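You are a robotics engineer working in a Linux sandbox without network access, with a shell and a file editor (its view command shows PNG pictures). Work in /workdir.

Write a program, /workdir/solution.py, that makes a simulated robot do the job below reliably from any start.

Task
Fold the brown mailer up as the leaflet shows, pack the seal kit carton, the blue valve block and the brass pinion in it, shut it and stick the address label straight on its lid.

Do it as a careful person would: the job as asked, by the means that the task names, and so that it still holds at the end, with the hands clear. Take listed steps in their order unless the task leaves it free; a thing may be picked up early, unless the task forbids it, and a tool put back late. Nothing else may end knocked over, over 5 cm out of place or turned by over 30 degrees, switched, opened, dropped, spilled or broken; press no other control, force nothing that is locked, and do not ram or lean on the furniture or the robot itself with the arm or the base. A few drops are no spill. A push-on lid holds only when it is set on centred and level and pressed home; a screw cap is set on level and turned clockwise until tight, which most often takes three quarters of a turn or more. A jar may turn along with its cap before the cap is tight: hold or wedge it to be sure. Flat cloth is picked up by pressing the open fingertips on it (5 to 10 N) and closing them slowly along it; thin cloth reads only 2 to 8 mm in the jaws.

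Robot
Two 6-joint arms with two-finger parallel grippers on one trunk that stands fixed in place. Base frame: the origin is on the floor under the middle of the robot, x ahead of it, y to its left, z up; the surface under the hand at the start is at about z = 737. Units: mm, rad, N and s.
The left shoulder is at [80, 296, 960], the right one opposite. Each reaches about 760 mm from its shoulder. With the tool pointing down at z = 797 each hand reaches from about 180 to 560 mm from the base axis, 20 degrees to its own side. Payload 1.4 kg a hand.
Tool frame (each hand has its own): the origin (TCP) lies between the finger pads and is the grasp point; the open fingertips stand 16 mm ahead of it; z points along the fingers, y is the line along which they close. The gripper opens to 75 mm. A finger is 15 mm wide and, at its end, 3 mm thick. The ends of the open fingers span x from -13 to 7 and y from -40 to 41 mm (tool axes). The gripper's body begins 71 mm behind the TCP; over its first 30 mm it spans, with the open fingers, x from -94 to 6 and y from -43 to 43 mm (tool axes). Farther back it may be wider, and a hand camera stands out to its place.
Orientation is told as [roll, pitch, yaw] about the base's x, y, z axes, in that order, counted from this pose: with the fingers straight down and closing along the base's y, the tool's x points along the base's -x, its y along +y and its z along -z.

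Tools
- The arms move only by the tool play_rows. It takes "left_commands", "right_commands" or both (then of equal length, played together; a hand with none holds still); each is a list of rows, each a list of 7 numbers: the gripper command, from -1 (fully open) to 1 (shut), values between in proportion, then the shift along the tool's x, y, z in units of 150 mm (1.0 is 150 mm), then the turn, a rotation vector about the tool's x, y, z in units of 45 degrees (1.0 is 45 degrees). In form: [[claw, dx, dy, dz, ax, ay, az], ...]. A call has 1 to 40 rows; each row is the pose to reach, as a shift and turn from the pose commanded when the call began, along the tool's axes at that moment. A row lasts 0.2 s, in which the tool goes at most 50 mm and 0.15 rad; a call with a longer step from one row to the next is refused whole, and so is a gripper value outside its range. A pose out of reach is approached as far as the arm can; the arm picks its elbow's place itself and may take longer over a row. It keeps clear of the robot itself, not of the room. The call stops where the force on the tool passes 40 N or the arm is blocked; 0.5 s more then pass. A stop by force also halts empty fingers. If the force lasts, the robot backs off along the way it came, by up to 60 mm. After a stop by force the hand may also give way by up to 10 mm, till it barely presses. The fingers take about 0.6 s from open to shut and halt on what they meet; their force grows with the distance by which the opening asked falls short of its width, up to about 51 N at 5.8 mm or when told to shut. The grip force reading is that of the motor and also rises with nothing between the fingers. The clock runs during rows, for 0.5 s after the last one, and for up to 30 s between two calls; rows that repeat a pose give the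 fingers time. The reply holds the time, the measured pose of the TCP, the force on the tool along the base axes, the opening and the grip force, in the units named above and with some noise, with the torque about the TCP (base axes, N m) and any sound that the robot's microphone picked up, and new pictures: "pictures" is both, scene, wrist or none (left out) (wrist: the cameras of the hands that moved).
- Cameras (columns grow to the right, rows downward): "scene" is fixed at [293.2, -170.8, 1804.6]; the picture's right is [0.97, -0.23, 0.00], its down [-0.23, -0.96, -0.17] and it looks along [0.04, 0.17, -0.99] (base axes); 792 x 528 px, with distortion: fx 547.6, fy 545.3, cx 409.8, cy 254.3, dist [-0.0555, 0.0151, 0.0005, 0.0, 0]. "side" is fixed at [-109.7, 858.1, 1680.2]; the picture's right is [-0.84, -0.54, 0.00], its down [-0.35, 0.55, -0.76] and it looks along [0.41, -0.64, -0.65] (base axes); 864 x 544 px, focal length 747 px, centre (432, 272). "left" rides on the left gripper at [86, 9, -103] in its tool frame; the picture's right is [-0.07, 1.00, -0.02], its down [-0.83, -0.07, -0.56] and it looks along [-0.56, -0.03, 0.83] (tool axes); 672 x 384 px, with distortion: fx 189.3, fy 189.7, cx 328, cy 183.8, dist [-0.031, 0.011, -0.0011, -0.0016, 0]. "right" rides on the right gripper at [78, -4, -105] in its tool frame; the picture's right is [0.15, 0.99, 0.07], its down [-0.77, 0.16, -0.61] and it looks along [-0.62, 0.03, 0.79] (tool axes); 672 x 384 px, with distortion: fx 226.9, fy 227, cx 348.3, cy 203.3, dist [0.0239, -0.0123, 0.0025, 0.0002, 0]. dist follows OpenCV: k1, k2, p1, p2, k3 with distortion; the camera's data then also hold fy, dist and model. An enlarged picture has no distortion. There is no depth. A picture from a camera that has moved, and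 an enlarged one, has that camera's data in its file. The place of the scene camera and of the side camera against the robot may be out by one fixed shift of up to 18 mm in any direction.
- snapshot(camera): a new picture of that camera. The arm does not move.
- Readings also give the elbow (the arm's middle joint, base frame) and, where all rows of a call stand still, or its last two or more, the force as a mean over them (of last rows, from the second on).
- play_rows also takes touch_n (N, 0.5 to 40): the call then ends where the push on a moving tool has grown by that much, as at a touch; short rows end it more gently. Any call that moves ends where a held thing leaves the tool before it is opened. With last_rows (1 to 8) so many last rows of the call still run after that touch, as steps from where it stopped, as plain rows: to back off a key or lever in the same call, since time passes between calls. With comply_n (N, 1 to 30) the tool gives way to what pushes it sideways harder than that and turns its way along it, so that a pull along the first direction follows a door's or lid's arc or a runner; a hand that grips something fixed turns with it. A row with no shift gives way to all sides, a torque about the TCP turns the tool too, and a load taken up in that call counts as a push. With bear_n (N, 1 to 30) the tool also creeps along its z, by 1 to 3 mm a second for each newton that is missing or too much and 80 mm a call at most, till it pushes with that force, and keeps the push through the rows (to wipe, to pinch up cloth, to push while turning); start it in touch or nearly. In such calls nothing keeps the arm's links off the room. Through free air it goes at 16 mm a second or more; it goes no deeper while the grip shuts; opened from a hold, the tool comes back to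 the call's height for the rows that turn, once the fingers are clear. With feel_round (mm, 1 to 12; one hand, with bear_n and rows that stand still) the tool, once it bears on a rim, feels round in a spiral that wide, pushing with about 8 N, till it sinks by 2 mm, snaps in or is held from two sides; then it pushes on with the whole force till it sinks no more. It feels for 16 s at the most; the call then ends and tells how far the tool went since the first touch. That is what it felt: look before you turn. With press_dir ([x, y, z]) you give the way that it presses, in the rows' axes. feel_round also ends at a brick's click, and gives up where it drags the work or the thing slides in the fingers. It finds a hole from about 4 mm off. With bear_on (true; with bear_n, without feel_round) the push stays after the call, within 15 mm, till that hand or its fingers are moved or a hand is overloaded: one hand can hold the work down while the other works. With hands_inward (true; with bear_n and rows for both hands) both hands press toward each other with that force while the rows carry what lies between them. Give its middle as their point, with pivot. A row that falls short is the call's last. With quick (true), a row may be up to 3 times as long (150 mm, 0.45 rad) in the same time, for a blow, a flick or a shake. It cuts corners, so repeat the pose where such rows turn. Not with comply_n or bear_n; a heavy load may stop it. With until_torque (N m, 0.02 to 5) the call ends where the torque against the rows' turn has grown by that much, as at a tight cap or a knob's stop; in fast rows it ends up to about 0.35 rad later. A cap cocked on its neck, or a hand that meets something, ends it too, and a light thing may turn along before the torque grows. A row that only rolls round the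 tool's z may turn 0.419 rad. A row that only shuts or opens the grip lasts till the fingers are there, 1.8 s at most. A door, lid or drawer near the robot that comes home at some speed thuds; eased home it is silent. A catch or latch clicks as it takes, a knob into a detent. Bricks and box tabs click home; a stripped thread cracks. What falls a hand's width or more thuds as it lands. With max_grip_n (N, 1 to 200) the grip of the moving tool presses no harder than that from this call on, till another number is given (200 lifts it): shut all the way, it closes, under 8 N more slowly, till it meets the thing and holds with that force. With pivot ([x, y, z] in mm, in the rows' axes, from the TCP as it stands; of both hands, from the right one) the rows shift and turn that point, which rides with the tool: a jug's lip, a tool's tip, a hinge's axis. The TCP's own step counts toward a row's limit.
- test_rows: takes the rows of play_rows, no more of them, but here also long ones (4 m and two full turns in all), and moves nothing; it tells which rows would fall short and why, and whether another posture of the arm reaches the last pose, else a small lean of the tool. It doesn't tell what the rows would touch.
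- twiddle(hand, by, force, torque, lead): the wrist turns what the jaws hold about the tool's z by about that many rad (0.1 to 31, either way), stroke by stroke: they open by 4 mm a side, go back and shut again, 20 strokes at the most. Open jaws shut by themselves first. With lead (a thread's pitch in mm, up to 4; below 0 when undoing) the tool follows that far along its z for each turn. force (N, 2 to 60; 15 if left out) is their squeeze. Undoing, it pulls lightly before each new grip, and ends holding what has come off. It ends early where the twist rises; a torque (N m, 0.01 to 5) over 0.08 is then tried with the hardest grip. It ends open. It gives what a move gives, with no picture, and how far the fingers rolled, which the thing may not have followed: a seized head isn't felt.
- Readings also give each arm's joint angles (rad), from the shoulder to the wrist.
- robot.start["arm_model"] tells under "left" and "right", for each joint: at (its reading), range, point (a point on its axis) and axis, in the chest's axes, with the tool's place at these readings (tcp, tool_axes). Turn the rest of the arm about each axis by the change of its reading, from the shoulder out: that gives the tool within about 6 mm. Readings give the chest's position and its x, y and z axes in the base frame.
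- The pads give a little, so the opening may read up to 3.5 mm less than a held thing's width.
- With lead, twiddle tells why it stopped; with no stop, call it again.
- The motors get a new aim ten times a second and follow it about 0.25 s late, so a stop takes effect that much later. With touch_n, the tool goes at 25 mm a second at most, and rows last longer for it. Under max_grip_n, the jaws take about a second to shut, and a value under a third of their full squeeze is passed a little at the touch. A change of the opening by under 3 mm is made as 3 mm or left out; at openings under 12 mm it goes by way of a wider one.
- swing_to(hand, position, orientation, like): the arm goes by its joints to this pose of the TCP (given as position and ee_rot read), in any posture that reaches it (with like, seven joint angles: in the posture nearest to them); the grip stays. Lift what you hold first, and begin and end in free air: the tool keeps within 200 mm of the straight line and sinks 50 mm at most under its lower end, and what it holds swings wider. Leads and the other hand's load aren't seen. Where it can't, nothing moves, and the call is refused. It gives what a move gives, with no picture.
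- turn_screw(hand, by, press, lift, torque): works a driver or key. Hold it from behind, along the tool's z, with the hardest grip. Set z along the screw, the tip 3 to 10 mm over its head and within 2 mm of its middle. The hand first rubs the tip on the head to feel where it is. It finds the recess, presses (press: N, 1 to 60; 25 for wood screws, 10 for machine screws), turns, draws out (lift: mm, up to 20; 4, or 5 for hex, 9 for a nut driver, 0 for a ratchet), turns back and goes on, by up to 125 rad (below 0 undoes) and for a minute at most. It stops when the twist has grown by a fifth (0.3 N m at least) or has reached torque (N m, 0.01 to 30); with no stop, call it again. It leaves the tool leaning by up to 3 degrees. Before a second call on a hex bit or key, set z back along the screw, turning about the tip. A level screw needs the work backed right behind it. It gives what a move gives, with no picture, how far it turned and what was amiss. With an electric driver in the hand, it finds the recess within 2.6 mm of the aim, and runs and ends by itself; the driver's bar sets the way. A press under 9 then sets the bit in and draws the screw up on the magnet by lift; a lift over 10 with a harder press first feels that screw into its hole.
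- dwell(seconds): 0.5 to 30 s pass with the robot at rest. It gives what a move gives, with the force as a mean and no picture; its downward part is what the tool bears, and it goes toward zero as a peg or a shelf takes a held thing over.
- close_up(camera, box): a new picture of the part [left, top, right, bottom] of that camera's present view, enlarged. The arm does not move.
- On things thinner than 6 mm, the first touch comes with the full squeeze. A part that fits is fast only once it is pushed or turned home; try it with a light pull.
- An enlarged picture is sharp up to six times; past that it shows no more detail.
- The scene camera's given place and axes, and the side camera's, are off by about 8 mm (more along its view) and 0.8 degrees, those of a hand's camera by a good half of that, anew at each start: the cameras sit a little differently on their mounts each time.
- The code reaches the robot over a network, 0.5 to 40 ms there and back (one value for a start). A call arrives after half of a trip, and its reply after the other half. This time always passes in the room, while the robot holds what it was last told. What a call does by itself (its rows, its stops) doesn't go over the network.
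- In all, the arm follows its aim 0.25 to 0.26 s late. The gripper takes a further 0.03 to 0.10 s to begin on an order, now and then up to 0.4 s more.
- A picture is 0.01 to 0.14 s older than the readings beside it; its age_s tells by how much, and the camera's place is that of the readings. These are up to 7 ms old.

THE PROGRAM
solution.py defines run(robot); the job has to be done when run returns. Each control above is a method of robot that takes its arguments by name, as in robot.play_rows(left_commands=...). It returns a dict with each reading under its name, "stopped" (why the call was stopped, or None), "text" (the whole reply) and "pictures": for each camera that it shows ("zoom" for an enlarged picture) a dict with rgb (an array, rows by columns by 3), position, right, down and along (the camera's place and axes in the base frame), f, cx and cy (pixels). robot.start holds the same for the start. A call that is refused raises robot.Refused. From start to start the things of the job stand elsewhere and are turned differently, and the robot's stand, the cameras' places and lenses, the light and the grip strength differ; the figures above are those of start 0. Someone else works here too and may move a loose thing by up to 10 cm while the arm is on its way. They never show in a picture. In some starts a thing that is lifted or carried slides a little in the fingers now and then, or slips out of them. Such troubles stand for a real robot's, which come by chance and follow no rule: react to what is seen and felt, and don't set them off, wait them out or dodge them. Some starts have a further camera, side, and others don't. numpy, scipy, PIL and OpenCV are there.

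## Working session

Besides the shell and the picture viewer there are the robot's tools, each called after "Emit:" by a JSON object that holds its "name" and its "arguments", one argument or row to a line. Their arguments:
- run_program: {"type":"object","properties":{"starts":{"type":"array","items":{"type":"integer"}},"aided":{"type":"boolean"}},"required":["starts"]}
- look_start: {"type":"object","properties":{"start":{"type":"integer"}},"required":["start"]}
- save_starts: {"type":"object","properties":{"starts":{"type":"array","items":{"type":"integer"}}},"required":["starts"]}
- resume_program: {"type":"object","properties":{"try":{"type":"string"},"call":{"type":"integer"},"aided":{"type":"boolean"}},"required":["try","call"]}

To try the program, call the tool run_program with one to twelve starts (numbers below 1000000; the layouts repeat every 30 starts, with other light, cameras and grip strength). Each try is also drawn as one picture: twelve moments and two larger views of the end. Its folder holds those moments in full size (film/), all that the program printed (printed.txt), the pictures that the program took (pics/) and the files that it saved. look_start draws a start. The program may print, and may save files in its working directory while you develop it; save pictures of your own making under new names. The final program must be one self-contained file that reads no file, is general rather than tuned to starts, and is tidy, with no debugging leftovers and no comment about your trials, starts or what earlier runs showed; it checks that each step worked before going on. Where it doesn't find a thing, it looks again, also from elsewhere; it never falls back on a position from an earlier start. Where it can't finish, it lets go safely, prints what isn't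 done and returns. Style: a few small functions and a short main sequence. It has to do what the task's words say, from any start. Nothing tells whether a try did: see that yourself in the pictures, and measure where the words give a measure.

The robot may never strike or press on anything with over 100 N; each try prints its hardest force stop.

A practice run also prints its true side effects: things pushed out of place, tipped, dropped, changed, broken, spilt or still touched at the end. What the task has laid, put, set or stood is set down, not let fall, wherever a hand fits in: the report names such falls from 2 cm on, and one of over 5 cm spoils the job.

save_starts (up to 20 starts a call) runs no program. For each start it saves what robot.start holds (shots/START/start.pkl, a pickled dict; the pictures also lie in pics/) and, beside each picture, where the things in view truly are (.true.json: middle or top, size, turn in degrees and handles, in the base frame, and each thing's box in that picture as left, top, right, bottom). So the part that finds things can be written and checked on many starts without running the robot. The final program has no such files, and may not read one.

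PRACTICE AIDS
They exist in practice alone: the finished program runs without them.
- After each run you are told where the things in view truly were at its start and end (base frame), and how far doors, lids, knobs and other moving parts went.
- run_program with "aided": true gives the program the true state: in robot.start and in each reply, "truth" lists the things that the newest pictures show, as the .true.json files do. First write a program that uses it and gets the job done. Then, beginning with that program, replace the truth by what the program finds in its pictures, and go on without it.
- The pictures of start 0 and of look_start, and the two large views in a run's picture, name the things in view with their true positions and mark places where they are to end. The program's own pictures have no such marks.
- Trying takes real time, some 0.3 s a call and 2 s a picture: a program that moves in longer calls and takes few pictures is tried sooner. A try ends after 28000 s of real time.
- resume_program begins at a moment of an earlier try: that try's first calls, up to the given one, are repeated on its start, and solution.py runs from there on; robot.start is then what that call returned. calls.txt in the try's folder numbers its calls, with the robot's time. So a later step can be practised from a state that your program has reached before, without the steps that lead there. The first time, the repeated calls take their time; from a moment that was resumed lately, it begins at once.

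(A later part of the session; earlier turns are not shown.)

```bash
cd /workdir && cat src/find.py src/fold.py
```

```text
# ---------------------------------------------------------------- finding the things

LOOKS = [((0, 60, 120), -Z, Y - X), ((40, 190, 50), (0, -0.1, -1), -X), ((0, 120, 60), (0, -1.2, -1), -X),
         ((60, 60, 50), (0.6, -0.3, -1), -X), ((20, 40, 50), (0.6, -0.4, -1), Y), ((-90, 70, 50), -Z, Y),
         ((-60, 200, 100), -Z, Y - X)]


def seek(bench, name):
    """Looks for a thing all over the table, if need be with the hands' cameras too. Returns its place and heading."""
    bench.park()
    wanted = PATTERNS.get(name) or bench.box.pattern(), vec(450, 50, bench.box.pose[2]), 640, 1360
    found = [spot(bench.overview(), *wanted)]
    for hand, x, y in (bench.left, 390, 340), (bench.left, 280, 520), (bench.right, 390, -380):
        if found[-1][0] < 0.42:
            bench.swing(hand, vec(x, y, 950), DOWN)
            found.append(spot(bench.view(hand), *wanted))
            bench.park(hand)
    score, place, heading = max(found, key=lambda f: f[0])
    spotted(bench, name, score, place, heading, len(found))  #DEV
    bench.expect(score > 0.32, f"the {name} is not to be seen")
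    return place, heading


def calibrate(bench, around):
    """Learns where the hands and the cameras truly are, from pictures of the flat blank taken around a given pose."""
    views = {hand: [] for hand in bench.hands}
    for hand in bench.hands:
        bench.go(hand, to(gap=75))
        for p, pointing, camera_side in LOOKS:
            p, R = around.placed(hand.sign, p, attitude(pointing, camera_side))[:2]
            if room(bench.blocks, hand.sign, *hand.aim_for(p, R, 0 * X), 75) > 6:
                bench.swing(hand, p, R)
                views[hand].append(bench.view(hand))
        bench.park(hand)
    everything = sum(views.values(), [bench.overview(bench.box(90, 0, 0), 330)])
    keep(bench, *everything)  #DEV
    if not bench.scene_error.any():
        bench.scene_error[:3] = rough_shift(everything[1:], bench.box)
        bench.box.pose[:3] += bench.scene_error[:3]
    unknowns = [(bench.box.pose, (30, 30, 10, 5)), (bench.scene_error, SCENE_SPREAD)] + [(hand.error, ARM_SPREAD) for hand in views]
    count = align(everything, bench.box, unknowns, 40, [match_fingertips(v) for v in views.values()])
    calibrated(bench, count, len(everything))  #DEV
    if count < 200 * len(everything):
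        for error, _ in unknowns[1:]:
            error[:] = 0
        raise Failed("the cameras do not agree on where the mailer lies")


def map_table(bench):
    """The bare top is what has the table's smoothly changing colour and hangs together with the mailer's place."""
    view, grid = bench.overview(), TABLE + bench.box.pose[2] * Z
    rgb, colour, (x, y, _) = sample(view.rgb, view.pixels(grid)), table_colour(view, grid), np.moveaxis(grid / 500, -1, 0)
    terms = np.dstack([x ** 0, x, y, x * x, x * y, y * y])
    for limit in 0.5, 0.4, 0.35:
        top = contrast(rgb, colour)[..., 3] < limit
        colour = (terms @ np.linalg.lstsq(terms[top], rgb[top], rcond=None)[0]).clip(0)
    card = covered(bench.box.faces(), bench.box(1e4 * Z), grid.reshape(-1, 3)).reshape(top.shape)
    parts = [np.linalg.norm(grid - place, axis=-1) < 55 for place, _ in bench.parts.values()]
    top = ndimage.median_filter(top, 5) | ndimage.binary_dilation(card, iterations=2) | np.any(parts, axis=0)
    cores = ndimage.label(ndimage.distance_transform_edt(top) > 10)[0]
    top = ndimage.distance_transform_edt(cores != np.median(cores[card & (cores > 0)])) <= 10
    top |= card | ndimage.binary_closing(top, iterations=4)
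    bench.free_top = 5 * (ndimage.distance_transform_edt(top) - ndimage.distance_transform_edt(~top))
    save(np.nan_to_num(np.where((abs(bench.free_top) < 6)[..., None], (255, 0, 0), rgb))[::-1, ::-1].astype(np.uint8))  #DEV


def find_label(bench):
    place, heading = seek(bench, "label")
    label = bench.label
    label.pose[:] = *place + 75 * Z, heading
    align([bench.overview(label.pose[:3], 160)], label, [(label.pose, (8, 8, 0, 5))], 14)
    spotted(bench, 'label', 1, label.pose[:3], label.pose[3], 0)  #DEV
    bench.blocks = [CHEST, SHOULDER, (label.pose[:3] + 23 * toward(X, Y, label.pose[3]) - 75 * Z, label.pose[3], (71, 60, 75))]


def survey(bench):
    place, heading = seek(bench, "mailer")
    bench.box = Mailer(*place, heading)
    calibrate(bench, Mailer(380, 0, 820, 0))
    find_label(bench)
    bench.label.camera_side = label_grip(bench, (1, -1))[1]
    bench.parts = {name: seek(bench, name) for name in PARTS}
    map_table(bench)


# ---------------------------------------------------------------- making room

def apart(a, b):
    """How far poses of the mailer are from each other, in mm at its flaps."""
    return np.sqrt((a - b) ** 2 @ vec(1, 1, 0, 9))


class Need:
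    """The space that one way of doing a step takes around the mailer, and the place chosen for it."""

    def __init__(self, bench, box, action):
        rehearsal = Rehearsal(bench, box)
        action(rehearsal)
        self.action, self.fold, self.poses = action, rehearsal.box.fold, list(rehearsal.poses.values())
        grid = box(ground(100 * X, 480, 480, 60).reshape(-1, 3))
        self.outline = box.local(np.vstack([rim(box)[0], grid[covered(box.faces(), box(1e4 * Z), grid)]])) * LEVEL
        self.place = None

    def room(self, bench, places):
        origin, R = places[:, :3], np.array([spin(heading * Z) for heading in places[:, 3]])
        hands = [room(bench.blocks, sign, origin + R @ p, R @ axes, gap) for sign, p, axes, gap in self.poses]
        return np.min([self.spare(bench, places) / 2, *hands], axis=0)

    def spare(self, bench, places):
        """How far the outline stays from what is in its way. It may hang over the table's near edge."""
        spokes = np.array([self.outline @ spin(heading * Z).T for heading in places[:, 3]])
        edge, overhang = places[:, None, :3] + spokes, 0.3 * (67 - spokes[..., 0]).clip(0)
        return np.minimum((bench.inland(edge) + overhang).min(1), outside(edge, *bench.blocks[-1]))

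    def route(self, bench, start):
        """Poses from `start` to the chosen place, each moved aside as far as the outline needs."""
        aside = np.array([(x, y, 0, 0) for x in range(-120, 41, 8) for y in range(-80, 81, 16)])
        poses = np.linspace(start, self.place, int(apart(start, self.place) / 20) + 3)[1:]
        poses[:, 2] = start[2]
        for pose in poses[:-1]:
            pose += aside[(self.spare(bench, pose + aside).clip(None, 6) - np.linalg.norm(aside, axis=1) / 3).argmax()]
        return poses


def make_plan(bench):
    """Chooses how each step is done and where the mailer lies for it, so that the hands have room and it is seldom moved."""
    z, options = bench.box.pose[2], {}
    places = np.array([(x, y, z, h) for x in range(290, 451, 10) for y in range(-100, 221, 20) for h in range(-40, 36, 5)])
    box, cost = Mailer(390, 0, z, 0), apart(places, bench.box.pose) / 100

    def trips(place):
        return apart(places, place) / 40 + 2 * (places != place).any(1)

    for name, (_, _, ways) in STEPS.items():
        needs = [Need(bench, box, way) for way in ways]
        rooms = np.array([need.room(bench, places) for need in needs])
        cost = [(trips(place) + cost).min() for place in places] + 10 * np.exp(-rooms.max(0) / 3) + (apart(places, box.pose) / 180) ** 2
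        options[name], box.fold = (needs, rooms, cost), needs[0].fold
    best = cost.argmin()
    for name, (needs, rooms, cost) in reversed(options.items()):
        best = (trips(places[best]) + cost).argmin()
        bench.plan = {name: needs[rooms[:, best].clip(None, 10).argmax()], **bench.plan}
        bench.plan[name].place = places[best]
        bench.plan[name].note = f'{rooms[:, best].max():.0f}' + 'abcd'[rooms[:, best].clip(None, 10).argmax()] * (len(rooms) > 1)  #DEV
    planned(bench)  #DEV


def make_room(bench, name):
    """Slides the mailer to the place chosen for a step, unless it lies well enough."""
    need, slide = bench.plan[name], STEPS[name][0]
    for slack in 2, 2, 2.5, 3, 4, 6:
        here, there = need.room(bench, np.array([bench.box.pose, need.place]))
        if apart(bench.box.pose, need.place) < (32 if here > min(there - slack, 5) else 2.5 * slack):
            return
        slide(bench, [pose for pose in need.route(bench, bench.box.pose) if abs(pose[3] - bench.box.pose[3]) < 42])
        bench.locate()
    raise Failed("the mailer does not slide to where there is room")


def drag(bench, route, grip=vec(10, 140, 3)):
    """Presses a fingertip of each hand on the mailer and slides it along. The fingers go a quarter farther, as they creep on the card."""
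    box, heading = bench.box, (bench.box.pose[3] + route[-1][3]) / 2
    stops = [box] + [Mailer(*box.pose + 1.25 * (pose - box.pose)) for pose in route]
    askew = spin(-heading * Z) * (0.87, 0.87, 1) if abs(heading) > 32 else np.eye(3)

    def stroke(choice):
        p, R = choice
        return [to(box(p + 110 * Z), R, 0), to(box(p + 20 * Z)), to(box(p - 3 * Z), speed=60), to(force=-8 * Z),
                *(to(b(p), force=3 * unit(b(p) - a(p)) - 8 * Z, speed=300) for a, b in zip(stops, stops[1:]))]

    strokes = {}
    for hand in bench.hands:
        p = askew @ (grip * (1, hand.sign, 1))
        out = unit((box(p) - shoulder(hand.sign)) * LEVEL)
        choices = [(p + ahead * X, attitude(k * out - Z - 0.2 * hand.sign * Y, side))
                   for ahead in (0, 35) for side in (-X, hand.sign * np.cross(Z, out)) for k in (0, 0.3, 0.6)]
        strokes[hand] = stroke(bench.easiest(hand, choices, stroke)[0])
        bench.swing(hand, *strokes[hand][0][:2])
    bench.move({hand: path[:4] for hand, path in strokes.items()})
    bench.move({hand: path[4:] for hand, path in strokes.items()})
    state(bench, 'drag')  #DEV
    for _ in range(2):
        bench.move({hand: [to(hand.p + (path[-1][0] - hand.at).clip(-8, 8) * LEVEL, force=None)] for hand, path in strokes.items()})
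    state(bench, 'drag')  #DEV
    bench.move({hand: [to(hand.at, force=-8 * Z), to(), to(hand.at + 20 * Z)] for hand in strokes})
    box.pose[:] = route[-1]
    bench.retreat()


# ---------------------------------------------------------------- folding

def finger(R, gap, side):
    """From the middle between the fingertips to the one on this side."""
    return R[:, 1] * np.sign(R[:, 1] @ side) * gap / 2


def hold_down(bench, hand, x, y, R=attitude((0, -0.6, -1), Y), gap=60):
    p = vec(x, y, 3)
    if hand.push.any():
        bench.work(hand, to(bench.where(hand)), to(bench.where(hand) + 20 * Z))
    else:
        bench.reach(hand, p + 130 * Z, R)
    bench.work(hand, to(p + 20 * Z, R, gap), to(p - 2 * Z, speed=60), to(p, force=-18 * Z))
    state(bench, 'hold')  #DEV


def leave(bench, hand, *waypoints):
    """Takes a hand out of the scene camera's way along these waypoints, or else as best it can."""
    try:
        bench.work(hand, *waypoints, to((-40, 230, 170)))
    except Failed as e:  #DEV
        log('NOTE leave', e); bench.withdraw(hand); bench.park(hand)  #DEV
    except Failed:
        bench.withdraw(hand)
        bench.park(hand)


def let_go(bench, hand, gap=None):
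    p, back = bench.where(hand), -hand.R[:, 2] @ bench.box.R * (1, hand.sign, 1)
    leave(bench, hand, to(p), to(gap=gap, wait=0.4), to(p + 50 * back + 50 * Z))


def lift_edge(bench, hand, crease, out, length, R, angle, gap=70, stiff=True):
    """Presses one finger's pad against the cut edge of a flap that lies flat and carries it up round its crease.
    A stiff flap can be felt on the finger then."""
    pivot = crease - finger(R, gap, out)
    beside = pivot + (length + 8) * out
    bench.reach(hand, beside + 110 * Z, R)
    for down in 3, 5, 2:
        bench.work(hand, to(beside + 45 * Z, R, gap), to(beside - 3 * Z, speed=60), to(force=-5 * Z))
        level = (bench.where(hand) - beside) * Z
        bench.work(hand, to(pivot + length * out + level, force=-7 * out - down * Z, speed=30))
        state(bench, 'edge')  #DEV
        radius = np.clip((bench.where(hand) - pivot) @ out, length - 12, length)
        bench.work(hand, *(to(pivot + radius * toward(out, Z, a), force=-(7 if stiff else 5) * toward(out, Z, a - 20), speed=80)
                           for a in np.arange(angle, 5, -12)[::-1]))
        state(bench, 'lift')  #DEV
        if bench.meets(hand) or not stiff:
            return
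    raise Failed("the edge of a flap slips off the finger")


def ear_grip(end, wall, ear, slant, along=44, out=38):
    """The pose for pinching an ear at the front (-1) or back (1) end, with its wall and itself folded that far."""
    up, inward = toward(end * X, Z, wall), toward(Z, -end * X, wall)
    way = toward(Y, inward, ear)
    return vec(66.5 * end, 105, 1.5) + along * up + out * way, attitude(-toward(way, up, slant), -end * up)


def raise_front(bench, side):
    hand = getattr(bench, side)
    hold_down(bench, bench.other(hand), -25, 55)
    lift_edge(bench, hand, vec(-95, 105, 0), Y, 61.6, leaning(0, 6), 42)
    bench.work(hand, to(bench.where(hand)), to((-100, 165, 50)))
    state(bench, 'rel')  #DEV
    R = ear_grip(-1, 0, 38, 4)[1]
    bench.work(hand, to((-110, 185, 38), R, 24), to((-110, 152, 15), speed=60), to(*ear_grip(-1, 0, 36, 4), speed=40), to(gap=0, wait=0.6))
    state(bench, 'pinch')  #DEV
    bench.pinches(hand, 0.8, 5, "the front ear")
    bench.work(hand, *(to(*ear_grip(-1, a, 43, 4)) for a in (10, 20, 30)), to(wait=1))
    state(bench, 'up')  #DEV
    bench.work(hand, to(*ear_grip(-1, 16, 38, 4)), to(gap=24, wait=0.4), to(*ear_grip(-1, 16, 38, 4, out=85)))
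    R = attitude((0, -0.3, -1), -X)
    bench.work(hand, to((-110, 155, 60), R, 0), to((-112, 156, 3), speed=80), to(force=-4 * Z, wait=2))
    state(bench, 'flat')  #DEV
    leave(bench, hand, to((-110, 156, 90)))
    let_go(bench, bench.other(hand))
    bench.box.folded(14, "front")


def bend_front(bench, side, y):
    hand, crease, R = getattr(bench, side), vec(-66.5, y, 0), attitude((0.1, -0.2, -1), Y)
    hold_down(bench, bench.other(hand), 25, 37 - y, attitude((0, -0.8, -1), -X), 0)
    lift_edge(bench, hand, crease, -X, 69, R, 60, gap=50)
    R, pivot = attitude((0.12, -0.6, -1), Y), crease - finger(R, 20, -X) + 8 * Y
    for a, f in (80, 4), (95, 6), (110, 6.5), (125, 6), (140, 5), (152, 4), (156, 9), (158, 14):
        bench.work(hand, to(pivot + 53 * toward(-X, Z, a) + 3 * Z, R, 20, force=f * toward(Z, X, a), speed=20))
        state(bench, a)  #DEV
    bench.work(hand, to(wait=3))
    state(bench, 'over'); shot(bench, 'over')  #DEV
    leave(bench, hand, *(to(pivot + 58 * toward(-X, Z, a)) for a in (130, 105, 80)), to(pivot + (-10, 0, 130)))
    let_go(bench, bench.other(hand))
    bench.box.folded(81, "front")


def fold_front_ear(bench, side):
    """One finger swings the ear in and squeezes it toward the wall, which the other finger backs."""
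    hand = getattr(bench, side)
    R, hinge, other = attitude((0.1, -0.45, -1), Y), (-66.5, 105, 1.5) + 45 * toward(-X, Z, 83), bench.other(hand)
    bench.reach(other, hinge + (0, -10, 80), R)
    bench.work(other, to(gap=40), to(hinge - 45 * Y, speed=80), to(gap=0, wait=0.6), to(force=-15 * Z))
    state(bench, 'hold')  #DEV
    bench.pinches(other, 0.8, 5, "the front wall")

    def straddle(angle, behind):
        inner = 38 * toward(Y, X, angle) - 3 * toward(X, -Y, angle)
        return to(hinge + (inner[0] - behind) / 2 * X + inner[1] * Y, R, max(inner[0] + behind, 0), speed=60)

    bench.reach(hand, hinge + (-26, 40, 80), R)
    bench.work(hand, to(gap=0), to(hinge + (-26, 40, 0), speed=70))
    for a, b in (20, 14), (50, 14), (75, 14), (95, 14), (120, 10), (145, 4), (160, 2):
        bench.work(hand, straddle(a, b))
        state(bench, a)  #DEV
    leave(bench, hand, to(wait=2), straddle(130, 8), straddle(100, 12), straddle(75, 12), to(hinge + (12, 15, 80)))
    let_go(bench, other, 30)
    bench.box.folded(85, side + " front ear")


def fold_back_ear(bench, side):
    hand, crease, R = getattr(bench, side), vec(90, 105, 0), leaning(4, 11)
    hold_down(bench, bench.other(hand), 30, 55)
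    lift_edge(bench, hand, crease, Y, 61.6, leaning(1, 6), 60)
    for a in (85, 110, 130, 148, 160):
        bench.work(hand, to(crease - finger(R, 16, Y) + 46 * toward(Y, Z, a) + 3 * Z, R, gap=16, force=1.5 * toward(Z, -Y, a), speed=70))
        state(bench, a)  #DEV
    leave(bench, hand, to(wait=2), *(to(crease - finger(R, 16, Y) + 48 * toward(Y, Z, a)) for a in (135, 110, 80)), to(crease + 130 * Z))
    let_go(bench, bench.other(hand))
    bench.box.folded(85, side + " back ear")


def raise_back(bench, ahead):
    """The hands swing the back wall up by its ears, one after the other; the right one keeps hold.
    While both have hold and the lid is off the table, they slide the mailer ahead by so many mm."""
    for hand, first, last, slant in (bench.left, 0, 46, -5), (bench.right, 46, 91, 45):
        p, R = ear_grip(1, first, 88, slant, 38, 38)
        bench.reach(hand, p + 80 * Z, attitude((0.2, 0, -1), -X))
        bench.work(hand, to(p + 45 * Z, R, 36), to(p, speed=80), to(gap=0, wait=0.6), to(force=-6 * Z))
        state(bench, 'pinch')  #DEV
        bench.pinches(hand, 0.8, 5, "the back ear")
        if first:
            bench.box.pose[:3] = bench.box(ahead * X)
            bench.move({each: [to(), to(each.p + ahead * bench.box.R[:, 0], speed=60), to(force=-6 * Z)] for each in bench.hands})
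            state(bench, 'ahead')  #DEV
            let_go(bench, bench.left, 30)
        bench.work(hand, *(to(*ear_grip(1, wall, 88, slant, 38, 38), force=-6 * Z) for wall in np.linspace(first, last, 5)))
        state(bench, last)  #DEV
    bench.box.folded(88, "back")


def leaning(ahead, inward):
    """Tool axes with the camera toward the robot and the fingers pointing down, ahead and inward by these degrees."""
    return spin(-inward * X) @ spin(-ahead * Y) @ DOWN


def tip_box(bench, hand, degrees):
    """The hand that holds one side rocks the box on that side's lower edge, which raises the other side."""
    edge, turn = bench.box(0, 110 * hand.sign, 0), spin(-hand.sign * degrees * bench.box.R[:, 0])
    bench.go(hand, to(edge + turn @ (hand.p - edge), turn @ hand.R, force=hand.push * Z))
    state(bench, 'tip')  #DEV


def roll_side(bench, hand):
    """The outer finger brings the flap up and over the ears; then it backs the wall while the inner one rolls it in."""
    def astride(inner, outer):
        (y, z), (wide, rise) = np.add(inner, outer) / 2, np.subtract(outer, inner)
        return to((25, y, z), leaning(36, np.degrees(np.arctan2(-rise, wide))), np.hypot(wide, rise), -2.5 * Z, 60)

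    foot, ridge, R = vec(0, 108.3, 0), vec(10, 104, 74), leaning(32, 17)
    tip_box(bench, bench.other(hand), 6)
    lift_edge(bench, hand, foot, Y, 150, leaning(3, 18), 32, 50, stiff=False)
    tip_box(bench, bench.other(hand), -6)
    bench.work(hand, *(to(foot + r * toward(Y, Z, a) - finger(R, 50, Y), R) for r, a in ((130, 38), (127, 52), (124, 70), (124, 86))),
               *(to(ridge + 46 * toward(Y, Z, a) - finger(R, gap, Y), R, gap, 2.5 * toward(Z, -Y, a), 60)
                 for a, gap in ((110, 50), (135, 50), (160, 50), (175, 50), (175, 0))))
    state(bench, 'level')  #DEV
    tips = [((75, 103), (76, 103)), ((78, 105), (152, 96)), ((75, 102), (138, 62)), ((58, 94), (106, 62)),
            ((52, 74), (106, 58)), ((56, 52), (108, 48)), ((68, 36), (110, 36)), ((83, 22), (111, 22))]
    bench.work(hand, *(astride(*pair) for pair in tips))
    state(bench, 'in')  #DEV
    bench.work(hand, to((28, 105, 32), leaning(39, 0), 0, wait=0.6))
    state(bench, 'sq')  #DEV


def press_tabs(bench, hand):
    """Leans the palm on the ridge of the rolled wall, which the fingers keep shut, till both tabs click."""
    p = vec(28, 105, 20)
    bench.heard, hand.contact = "", vec(8, 0, -82)
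    for force in 22, 28, 31, 33:
        bench.work(hand, to(gap=14), to(p, gap=0, wait=0.6), to(p, force=-force * Z, speed=30, wait=0.6), max_grip_n=5)
        state(bench, force)  #DEV
        bench.work(hand, to(p), max_grip_n=200)
        if bench.clicks() > 1:
            break
        bench.work(hand, to(p + 12 * Z, wait=0.6))
    hand.contact = 0 * X
    bench.expect(bench.clicks(), "the tabs have not clicked home")


def hold_wall(bench):
    hand = bench.left
    bench.reach(hand, vec(0, 105, 130), leaning(39, 0))
    bench.work(hand, to(gap=40), to((28, 105, 22), speed=80), to(gap=0, wait=0.6))
    state(bench, 'wall')  #DEV
    bench.pinches(hand, 6, 13, "the left wall")


def finish_side(bench, hand):
    for _ in range(3):
        roll_side(bench, hand)
        if bench.holds(hand, 6, 13):
            break
        let_go(bench, hand, 30)
    bench.pinches(hand, 6, 13, "the rolled wall")
    press_tabs(bench, hand)
    for each in bench.other(hand), hand:
        let_go(bench, each, 30)
    bench.box.folded(90, *(f"{hand.side} {panel}" for panel in ("outer", "top", "inner", "front ear", "back ear")))
    bench.box.folded(88, "front")
    bench.box.folded(0.1, "lid")


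def first_side(bench, ahead):
    raise_back(bench, ahead)
    finish_side(bench, bench.left)


def second_side(bench):
    hold_wall(bench)
    bench.go(bench.left, to(force=-10 * Z))
    finish_side(bench, bench.right)


def shift(bench, route):
    """Slides the tray to another place by its left wall."""
    hand, goal = bench.left, Mailer(*route[-1])
    hold_wall(bench)
    p, R = bench.box.local(hand.at), bench.box.R.T @ hand.axes
    bench.box.pose[:] = goal.pose
    bench.go(hand, to(goal(p), goal.R @ R, speed=60))
    bench.settle(hand)
    let_go(bench, hand, 30)
```

```bash
cd /workdir && cat src/shut.py src/label.py src/dev.py
```

```text
# ---------------------------------------------------------------- shutting

HINGE, TUCK_GRIP = vec(67.5, 0, 74.5), vec(0, 62, 150)
SIDEWAYS, AWAY = attitude((0, -1, -0.75), Z), attitude((0.3, -1, -0.75), Z - X)


def on_lid(angle, p, R=SIDEWAYS, gap=None, force=0 * X, speed=70, wait=0):
    """A waypoint that is given from the hinge of the upright lid, and tips with the lid by `angle`."""
    turn = spin(-angle * Y)
    return to(HINGE + turn @ p, turn @ R, gap, force, speed, wait)


def hold_tuck(bench, hand):
    p = TUCK_GRIP
    bench.reach(hand, *on_lid(0, p + (0, 90, 60), AWAY)[:2])
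    bench.work(hand, to(gap=50), on_lid(0, p + (0, 30, 20), AWAY), on_lid(0, p, spin(-8 * Y) @ SIDEWAYS), on_lid(10, p, gap=0, wait=0.6),
               to(force=-10 * Z))
    state(bench, 'hold')  #DEV


def fold_wing(bench, hand):
    """Swings a wing right round onto the lid, and keeps the two pinched together."""
    def straddle(angle, radius, behind, force):
        ahead, y, _ = radius * toward(Y, X, angle) - 3 * toward(X, -Y, angle)
        return on_lid(10, vec((behind - ahead) / 2, 97 + y, 88), SIDEWAYS, max(ahead + behind, 0), force * toward(-X, -Y, angle))

    bench.reach(hand, *on_lid(10, vec(20, 220, 130), AWAY)[:2])
    bench.work(hand, to(gap=0), on_lid(10, vec(20, 147, 88)))
    for step in (20, 48, 14, 2.5), (50, 48, 14, 3), (75, 48, 14, 3), (95, 46, 14, 3), (120, 44, 10, 2), (145, 42, 4, 1), (165, 38, 2, 0):
        bench.work(hand, straddle(*step))
        state(bench, step[0])  #DEV
    bench.work(hand, on_lid(10, vec(-2, 61, 88), gap=0, wait=0.6), to(force=-10 * Z))
    state(bench, 'pinch'); shot(bench, 'wing', (30, 0, 130))  #DEV


def crease_tuck(bench):
    """The left hand, which has the tuck flap, bends it while the right one holds the lid."""
    for angle in 25, 50, 76, 76, 55, 35:
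        turn = spin(-angle * Y)
        bench.work(bench.left, on_lid(10, 129 * Z + turn @ (TUCK_GRIP - 129 * Z), turn @ SIDEWAYS))
        state(bench, angle)  #DEV
        if angle == 88: shot(bench, 'crease', (30, 0, 160))  #DEV


def leave_lid(bench, hand):
    p = bench.where(hand)
    bench.work(hand, to(p), to(gap=18, wait=0.4), to(p + (0, 55, 10), speed=50), to((30, 230, 200), AWAY))
    state(bench, 'left')  #DEV


def tuck_in(bench):
    """The right hand bends the tuck flap round while the left one holds the lid; together they bring it in behind the front wall."""
    holder, hand = bench.left, bench.right

    def pushing(lid, tuck, force):
        along, normal = toward(Z, -X, lid + tuck), toward(-X, -Z, lid + tuck)
        R = attitude((np.interp(lid + tuck, (90, 170), (0.1, 0.6)), -0.6, -1), Y)
        return to(HINGE + 129 * toward(Z, -X, lid) + 52 * along - 3 * normal - 24 * Y, R, 0, force * normal, 70)

    def both(lid, tuck, force):
        push = pushing(lid, tuck, force)
        hold = on_lid(lid - 4, vec(-2, 61, 88), force=-push[3] * X - np.interp(lid, (20, 50), (8, 2)) * Z)
        bench.move({hand: [bench.box.placed(hand.sign, *push)], holder: [bench.box.placed(holder.sign, *hold)]})
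        state(bench, (lid, tuck))  #DEV

    p, R = pushing(24, 10, 0)[:2]
    bench.work(holder, on_lid(28, vec(-2, 61, 88), force=-6 * Z))
    bench.reach(hand, p + (0, 120, 20), R)
    bench.work(hand, pushing(24, 10, 0))
    for tuck, force in (25, 0), (40, 1), (55, 2.5), (70, 4), (85, 5), (100, 6), (112, 6):
        both(32, tuck, force)
    shot(bench, 'tuck', (0, 0, 140))  #DEV
    bench.expect(np.linalg.norm(hand.p - hand.at) < 25 and bench.meets(hand), "the finger has slipped off the tuck flap")
    for lid in 44, 54, 60, 66:
        both(lid, 112, 5)
    shot(bench, 'in', (0, 0, 110))  #DEV
    both(66, 85, 0)


def press_shut(bench):
    """The right hand takes the lid over from the left one and presses it home."""
    def top(lid):
        return HINGE + 108 * toward(Z, -X, lid) + 2 * Z

    hand = bench.right
    bench.work(hand, to(top(62) + (-55, 0, 20)), to(top(62) + (-20, 0, 40), attitude((0.2, -0.5, -1), Y)), to(top(62) + 15 * Z), to(top(70), force=-5 * Z, speed=50))
    state(bench, 'top')  #DEV
    bench.go(bench.left, to(gap=12,wait=.4), to(R=spin(6 * bench.box.R[:, 1]) @ bench.left.R))
    for step in (-6, 61, 14), (-8, 80, 20), (-10, 100, 24), (-10, 140, 26):
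        bench.work(bench.left, on_lid(66, vec(*step[:2], 88), spin((10+step[1]/10)*Y) @ SIDEWAYS, gap=step[2], speed=40))
        state(bench, step)  #DEV
    bench.work(bench.left, to((30, 230, 200), AWAY))
    shot(bench, 'left', (0, 0, 80))  #DEV
    for lid, force in (70, 3), (78, 4), (86, 5), (90, 8), (90, 15), (90, 22):
        bench.work(hand, to(top(lid), force=-force * Z, speed=40))
        state(bench, (lid, force))  #DEV
    shot(bench, 'pressed', (0, 0, 80))  #DEV
    bench.work(hand, to(bench.where(hand)), to(bench.where(hand) + 20 * Z), to((0, 200, 170), wait=2))
    shot(bench, 'shut', (0, 0, 80))  #DEV


def shut_lid(bench):
    hold_tuck(bench, bench.left)
    fold_wing(bench, bench.right)
    crease_tuck(bench)
    leave_lid(bench, bench.left)
    fold_wing(bench, bench.left)
    leave_lid(bench, bench.right)
    tuck_in(bench)
    press_shut(bench)
    bench.box.folded(90, "front", "back", "lid", "tuck", "left wing", "right wing")


# ---------------------------------------------------------------- the label

def peeling(label, pitch, side):
    """The near finger bends the overhanging end of the label up against the far one; then the hand peels it off."""
    way = toward(X, Y, label.pose[3])
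    R, wide = attitude(toward(way, -Z, pitch), side * np.cross(Z, way)), min(20 / np.cos(np.radians(pitch)), 70)

    def lifting(angle, reach, gap, wait=0):
        return to(label.pose[:3] - 14 * way + reach * toward(-way, Z, angle) + 14 * R[:, 2] + finger(R, gap, way), R, gap, speed=15, wait=wait)

    start, shut = lifting(0, 48, wide), lifting(40, 34, 0, 1)
    return [to(start[0] - 20 * R[:, 2] + 65 * Z, R, wide), to(start[0] - 20 * R[:, 2], speed=70, wait=0.4), start,
            lifting(0, 32, wide), lifting(18, 31, wide), lifting(36, 31, wide, 0.4), shut,
            to(shut[0] + 112 * (way + toward(-way, Z, pitch)), speed=22)]


def label_grip(bench, sides):
    """The pitch of the hand that takes the label, and the side that its camera is on."""
    grips = [(pitch, side) for pitch in range(45, 80, 5) for side in sides]
    return bench.easiest(bench.right, grips, lambda grip: peeling(bench.label, *grip), 7)[0]


def peel_label(bench):
    find_label(bench)
    hand, path = bench.right, peeling(bench.label, *label_grip(bench, [bench.label.camera_side]))
    log('grip', label_grip(bench, [bench.label.camera_side]))  #DEV
    bench.swing(hand, *path[0][:2])
    bench.go(hand, *path[:3])
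    short = bench.settle(hand)
    state(bench, 'start')  #DEV
    bench.go(hand, *((p + short, *rest) for p, *rest in path[3:]))
    state(bench, 'peeled'); keep(bench, bench.view(hand))  #DEV


def stick_label(bench):
    hand, presser, far = bench.right, bench.left, vec(46, 0, 75)
    R = attitude(toward(X, -Z, 30), Y * bench.label.camera_side * hand.sign)
    bench.reach(hand, far + (-60, 0, 90), R)
    bench.work(hand, to(far + 81 * toward(-X, Z, 47) + 8 * Z, speed=50))
    short = bench.settle(hand) @ bench.box.R * (1, hand.sign, 1)
    state(bench, 'over')  #DEV
    for a, r in (47, 81), (30, 81), (15, 80), (4, 79):
        bench.work(hand, to(far + short + r * toward(-X, Z, a), speed=30))
        state(bench, a)  #DEV
    R = attitude((0, -0.6, -1), Y)
    bench.reach(presser, vec(25, 60, 170), R)
    bench.work(presser, to((25, 0, 95), gap=0), to((25, 0, 75), force=-6 * Z, speed=40))
    state(bench, 'press')  #DEV
    bench.go(hand, to(hand.p + finger(hand.R, 16, Z), gap=16, wait=0.6))
    state(bench, 'open')  #DEV
    for _ in range(3):
        bench.go(hand, to(hand.p - 15 * bench.box.R[:, 0], speed=20))
        state(bench, 'out')  #DEV
    bench.go(hand, to(hand.p + 40 * Z))
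    bench.park(hand)
    rub_label(bench)


def rub_label(bench):
    presser = bench.left
    for x in 40, 24, 8, -8, -24, -40:
        bench.work(presser, to(bench.where(presser) + 6 * Z), to((x + 3, 0, 84)), to((x + 3, 0, 74), force=-6 * Z, speed=40, wait=0.2))
        state(bench, x)  #DEV
    bench.work(presser, to((0, 100, 170)))


import time, json, pickle, base64, zlib
np.set_printoptions(precision=1, suppress=True, linewidth=200)
RETRUE = True; TRUTH = {}; LAST = {}; CAMS = {}; NPIC = [0]; CALLS = [0]; REPLY = [None]; SOUNDS = []
def log(*a):
    with open('log.txt', 'a') as f: print(*a, file=f)
def short(n): return ''.join(w[0] for w in n.replace('brown mailer ', '').split()).upper()
class Spy:
    def __init__(s, robot):
        s.robot, s.start, s.Refused = robot, robot.start, robot.Refused; s.see(robot.start)
    def see(s, r):
        TRUTH.update({t['name']: t for t in r.get('truth', [])})
        if 't' in r: REPLY[0] = r
        SOUNDS.extend(l for l in r.get('text', '').split('\n') if 'sound' in l.lower() or 'click' in l or 'thud' in l)
        return r
    def __getattr__(s, n):
        def call(**k):
            r = getattr(s.robot, n)(**k); CALLS[0] += 1
            return s.see(r)
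        return call
def true_box():
    m = TRUTH['brown mailer']
    return Mailer(m['centre'][0], m['centre'][1], m['centre'][2] - 1.5, m['yaw'] + 90)
def state(A, tag=''):
    if isinstance(A, Rehearsal): return
    m = TRUTH.get('brown mailer', {})
    loc = A.box.local if A.box else (lambda p: p)
    f = lambda v: ','.join(f'{x:.0f}' for x in v)
    items = {h.side[0]: f"({f(loc(h.at))} e {f(loc(h.p)-loc(h.at))} w{h.width:.0f} F{','.join(f'{x:.1f}' for x in (h.force@A.box.R if A.box else h.force))} N{np.linalg.norm(REPLY[0][h.side+'_ft_force']):.0f})" for h in A.hands}
    for h in A.hands:
        if np.abs(h.at - LAST.get(h.side, 0)).max() < 1.5 and np.abs(h.p - LAST.get(h.side + 'p', 0)).max() < .1: del items[h.side[0]]
        else: LAST[h.side] = h.at; LAST[h.side + 'p'] = h.p
    if m:
        now = np.r_[m['centre'], m['yaw'] + 90, m['tilt']]
        if np.abs(now - LAST.get('m', 0)).max() > 1.5: items['box'] = f(now); LAST['m'] = now
    for k in 'carton', 'block', 'pinion', 'label':
        if NAMES[k] in TRUTH:
            t = TRUTH[NAMES[k]]; now = np.r_[t['centre'], t['yaw'], t['tilt']]
            if np.abs(now - LAST.setdefault('@' + k, now)).max() > 1.5: p, h = gauge(now[:3], now[3]); items[k] = f(np.r_[loc(p), h - A.box.pose[3], now[4]]); LAST['@' + k] = now
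    items.update({short(n): round(t['now']) for n, t in sorted(TRUTH.items()) if 'now' in t and abs(t['now'] - LAST.get(short(n), 0)) > 1.5})
    log(f"[{tag}] {REPLY[0].get('t'):.0f}", ' '.join(f'{k}={v}' for k, v in items.items()), *SOUNDS); SOUNDS.clear()
    LAST.update(items)
def proj(c, P):
    d = np.atleast_2d(P) - c['position']; z = d @ c['along']
    return np.c_[c['cx'] + c['f'] * (d @ c['right']) / z, c['cy'] + c['f'] * (d @ c['down']) / z]
def shot(A, tag='', p=(0, 0, 60), size=260, cam='side'):
    if isinstance(A, Rehearsal): return
    p = A.box(p)
    if cam not in A.robot.start['pictures']: cam = 'scene'
    c = A.robot.start['pictures'][cam]; u = proj(c, p)[0]; r = size * c['f'] / ((p - c['position']) @ c['along']); H, W = c['rgb'].shape[:2]
    box = [int(max(0, u[0] - r)), int(max(0, u[1] - r * .63)), int(min(W, u[0] + r)), int(min(H, u[1] + r * .63))]
    rgb = A.robot.snapshot(camera=cam)['pictures'][cam]['rgb'] if cam in ('left', 'right') else A.robot.close_up(camera=cam, box=box)['pictures']['zoom']['rgb']
    save(rgb, tag)
def save(rgb, tag=''):
    im = np.ascontiguousarray(rgb[:, :, ::-1]); NPIC[0] += 1
    cv2.putText(im, tag, (5, 50), 0, 0.9, (0, 0, 255), 2)
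    cv2.imwrite(f's{NPIC[0]:02d}.jpg', im)
def overlay(view, thing, tag=''):
    im = view.data['rgb'].copy()
    for c, _ in thing.faces():
        P = np.vstack([np.linspace(a, b, 12) for a, b in zip(c, np.roll(c, -1, 0))])
        cv2.polylines(im, [(view.pixels(P) * 16).astype(np.int32)], True, (255, 0, 0), 1, cv2.LINE_AA, 4)
    save(im, tag)
def freeze(o):
    if isinstance(o, (Mailer, Label, Need)): return ('@' + type(o).__name__, freeze(o.__dict__))
    if callable(o): return ('#', o.func.__name__, o.keywords) if isinstance(o, partial) else ('#', o.__name__, {})
    return {k: freeze(v) for k, v in o.items()} if isinstance(o, dict) else o
def thaw(o):
    if isinstance(o, tuple) and isinstance(o[0], str) and o[0][0] == '@':
        n = object.__new__(globals()[o[0][1:]]); n.__dict__.update(thaw(o[1])); return n
    if isinstance(o, tuple) and isinstance(o[0], str) and o[0] == '#': return partial(globals()[o[1]], **o[2])
    return {k: thaw(v) for k, v in o.items()} if isinstance(o, dict) else o
NAMES = dict(mailer='brown mailer', label='address label', carton='seal kit carton', block='blue valve block', pinion='brass pinion')
GAUGE = []; NK = [0]
def gauge(p, h=0):
    if not GAUGE: return np.array(p, float), h
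    T, E = Mailer(*GAUGE[0]), Mailer(*GAUGE[1]); return E(T.local(np.array(p))), h + E.pose[3] - T.pose[3]
def keep(A, *views):
    NK[0] += 1
    if 'DRY' not in globals(): pickle.dump(dict(views=[(v.data, v.hand and v.hand.side, v.reading) for v in views], err={h.side: h.error for h in A.hands}, se=A.scene_error, box=freeze(A.box), truth=TRUTH, gauge=GAUGE, parts=A.parts), open(f'k{NK[0]:02d}.pkl', 'wb'))
def spotted(A, name, score, place, heading, n):
    t = TRUTH.get(NAMES[name]); e = ''
    if t: p, h = gauge(t['centre'], t['yaw']); e = f"err {(place - p)[:2]} {(heading - h + 90) % 360 - 180 if name in ('label', 'mailer') else (heading - h + 90) % 180 - 90:.0f}"
    log(f'  {name} {score:.2f} n{n} {place[:2].round()} {heading:.0f} {e}')
def located(A, view, count, box):
    e = ''
    if TRUTH: T = true_box(); e = f"err {(box.pose - np.append(*gauge(T.pose[:3], T.pose[3])))[[0, 1, 3]]}"
    log(f'  loc k{NK[0]} {count:.2f} {box.pose[[0, 1, 3]].round()} {e}', *(f'{short(k)}={v[0]:.0f}' for k, v in box.fold.items() if v % 90))
    if count < .7: overlay(view, box, f'k{NK[0]}')
def calibrated(A, count, n):
    if TRUTH: GAUGE[:] = true_box().pose, A.box.pose.copy()
    log('  cal', count, n, A.box.pose, TRUTH and GAUGE[1] - GAUGE[0], A.scene_error, *(h.error[:6] for h in A.hands))
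def planned(A):
    out, last = [], None
    for n in A.plan.values():
        at = '(%.0f,%.0f,%.0f)' % tuple(n.place[[0, 1, 3]]); out += [at] * (at != last) + [n.note]; last = at
    log('plan', *out)
def verdict(A):
    if not TRUTH: return
    T = true_box(); L = TRUTH['address label']
    log('VERDICT label', T.local(np.array(L['centre'])), (L['yaw'] + 90 - T.pose[3] + 90) % 180 - 90, L['tilt'], 'lid', T.local(np.array(TRUTH.get('brown mailer lid', L)['centre'])), *(f"{short(n)}={t['now']:.0f}" for n, t in sorted(TRUTH.items()) if 'now' in t and abs(t['now'] - 90) > 3))
def checkpoint(A, name):
    cams = {k: dict(c, rgb=c['rgb'].shape) for k, c in A.robot.start['pictures'].items()}
    rest = freeze({k: v for k, v in A.__dict__.items() if k not in ('robot', 'hands', 'left', 'right', 'heard')})
    open(f'ck_{name}.pkl', 'wb').write(zlib.compress(pickle.dumps(dict(call=CALLS[0], hands=[h.__dict__ for h in A.hands], rest=rest, cams=cams, truth=TRUTH, gauge=GAUGE))))
    log(f'== {name} call {CALLS[0]}')
def run(robot):
    import traceback
    robot = Spy(robot); A = Bench(robot); names = [n for n, _ in STAGES]; first = 0
    if RESUME:
        d = pickle.loads(zlib.decompress(base64.b64decode(RESUME[1]))); first = names.index(RESUME[0]); CALLS[0] = d['call']
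        for h, s in zip(A.hands, d['hands']): h.__dict__.update(s)
        A.__dict__.update(thaw(d['rest'])); TRUTH.update(d['truth']); GAUGE[:] = d['gauge']
        robot.start = dict(robot.start, pictures={k: dict(c, rgb=np.zeros(c['rgb'], np.uint8)) for k, c in d['cams'].items()})
    try:
        for name, step in STAGES[first:]:
            checkpoint(A, name)
            if name == STOP: break
            step(A); state(A, name + ' done')
    except Exception as e:
        failure(A, 'EXC', e)
def failure(A, kind, e):
    import traceback
    log(kind, repr(e)[:130], *[f'{f.name}:{f.lineno}' for f in traceback.extract_tb(e.__traceback__) if f.name not in ('run', 'persist', 'work', 'go', 'move', 'play', 'note', 'expect', '<lambda>')]); state(A, 'exc')
    log(*[l for l in REPLY[0]['text'].split('\n') if 'reach' in l]); shot(A, kind)
STAGES = [('survey', lambda A: persist(A, survey)), ('setup', make_plan), ('layout', lambda A: persist(A, lay_out))] + [(k, lambda A, n=n: persist(A, carry_out, n)) for k, n in zip('front bend earL earR bearR bearL rollL rollR carton block pinion shut label'.split(), STEPS)] + [('end', lambda A: (A.park(), A.robot.snapshot(camera='scene'), verdict(A), shot(A, 'end', (0, 0, 74), 150), shot(A, 'end', (0, 0, 74), 150, 'scene')))]
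def wrench(A, h, about):
    q = joints(h.sign, *h.reading); P, W = chain(h.sign, q)
    w = np.linalg.solve(np.c_[np.cross(W, h.reading[0] - P), W], (joints(h.sign, *h.aim) - q) * STIFFNESS)
    return w[:3] @ A.box.R, (w[3:] + np.cross(h.at - A.box(about), w[:3])) @ A.box.R
def tipshot(A, h, tag='', r=70):
    c = A.robot.snapshot(camera=h.side)['pictures'][h.side]; u = proj(c, h.reading[0])[0]
    save(A.robot.close_up(camera=h.side, box=[int(u[0] - r), int(u[1] - r * .6), int(u[0] + r), int(u[1] + r * .6)])['pictures']['zoom']['rgb'], tag)
```

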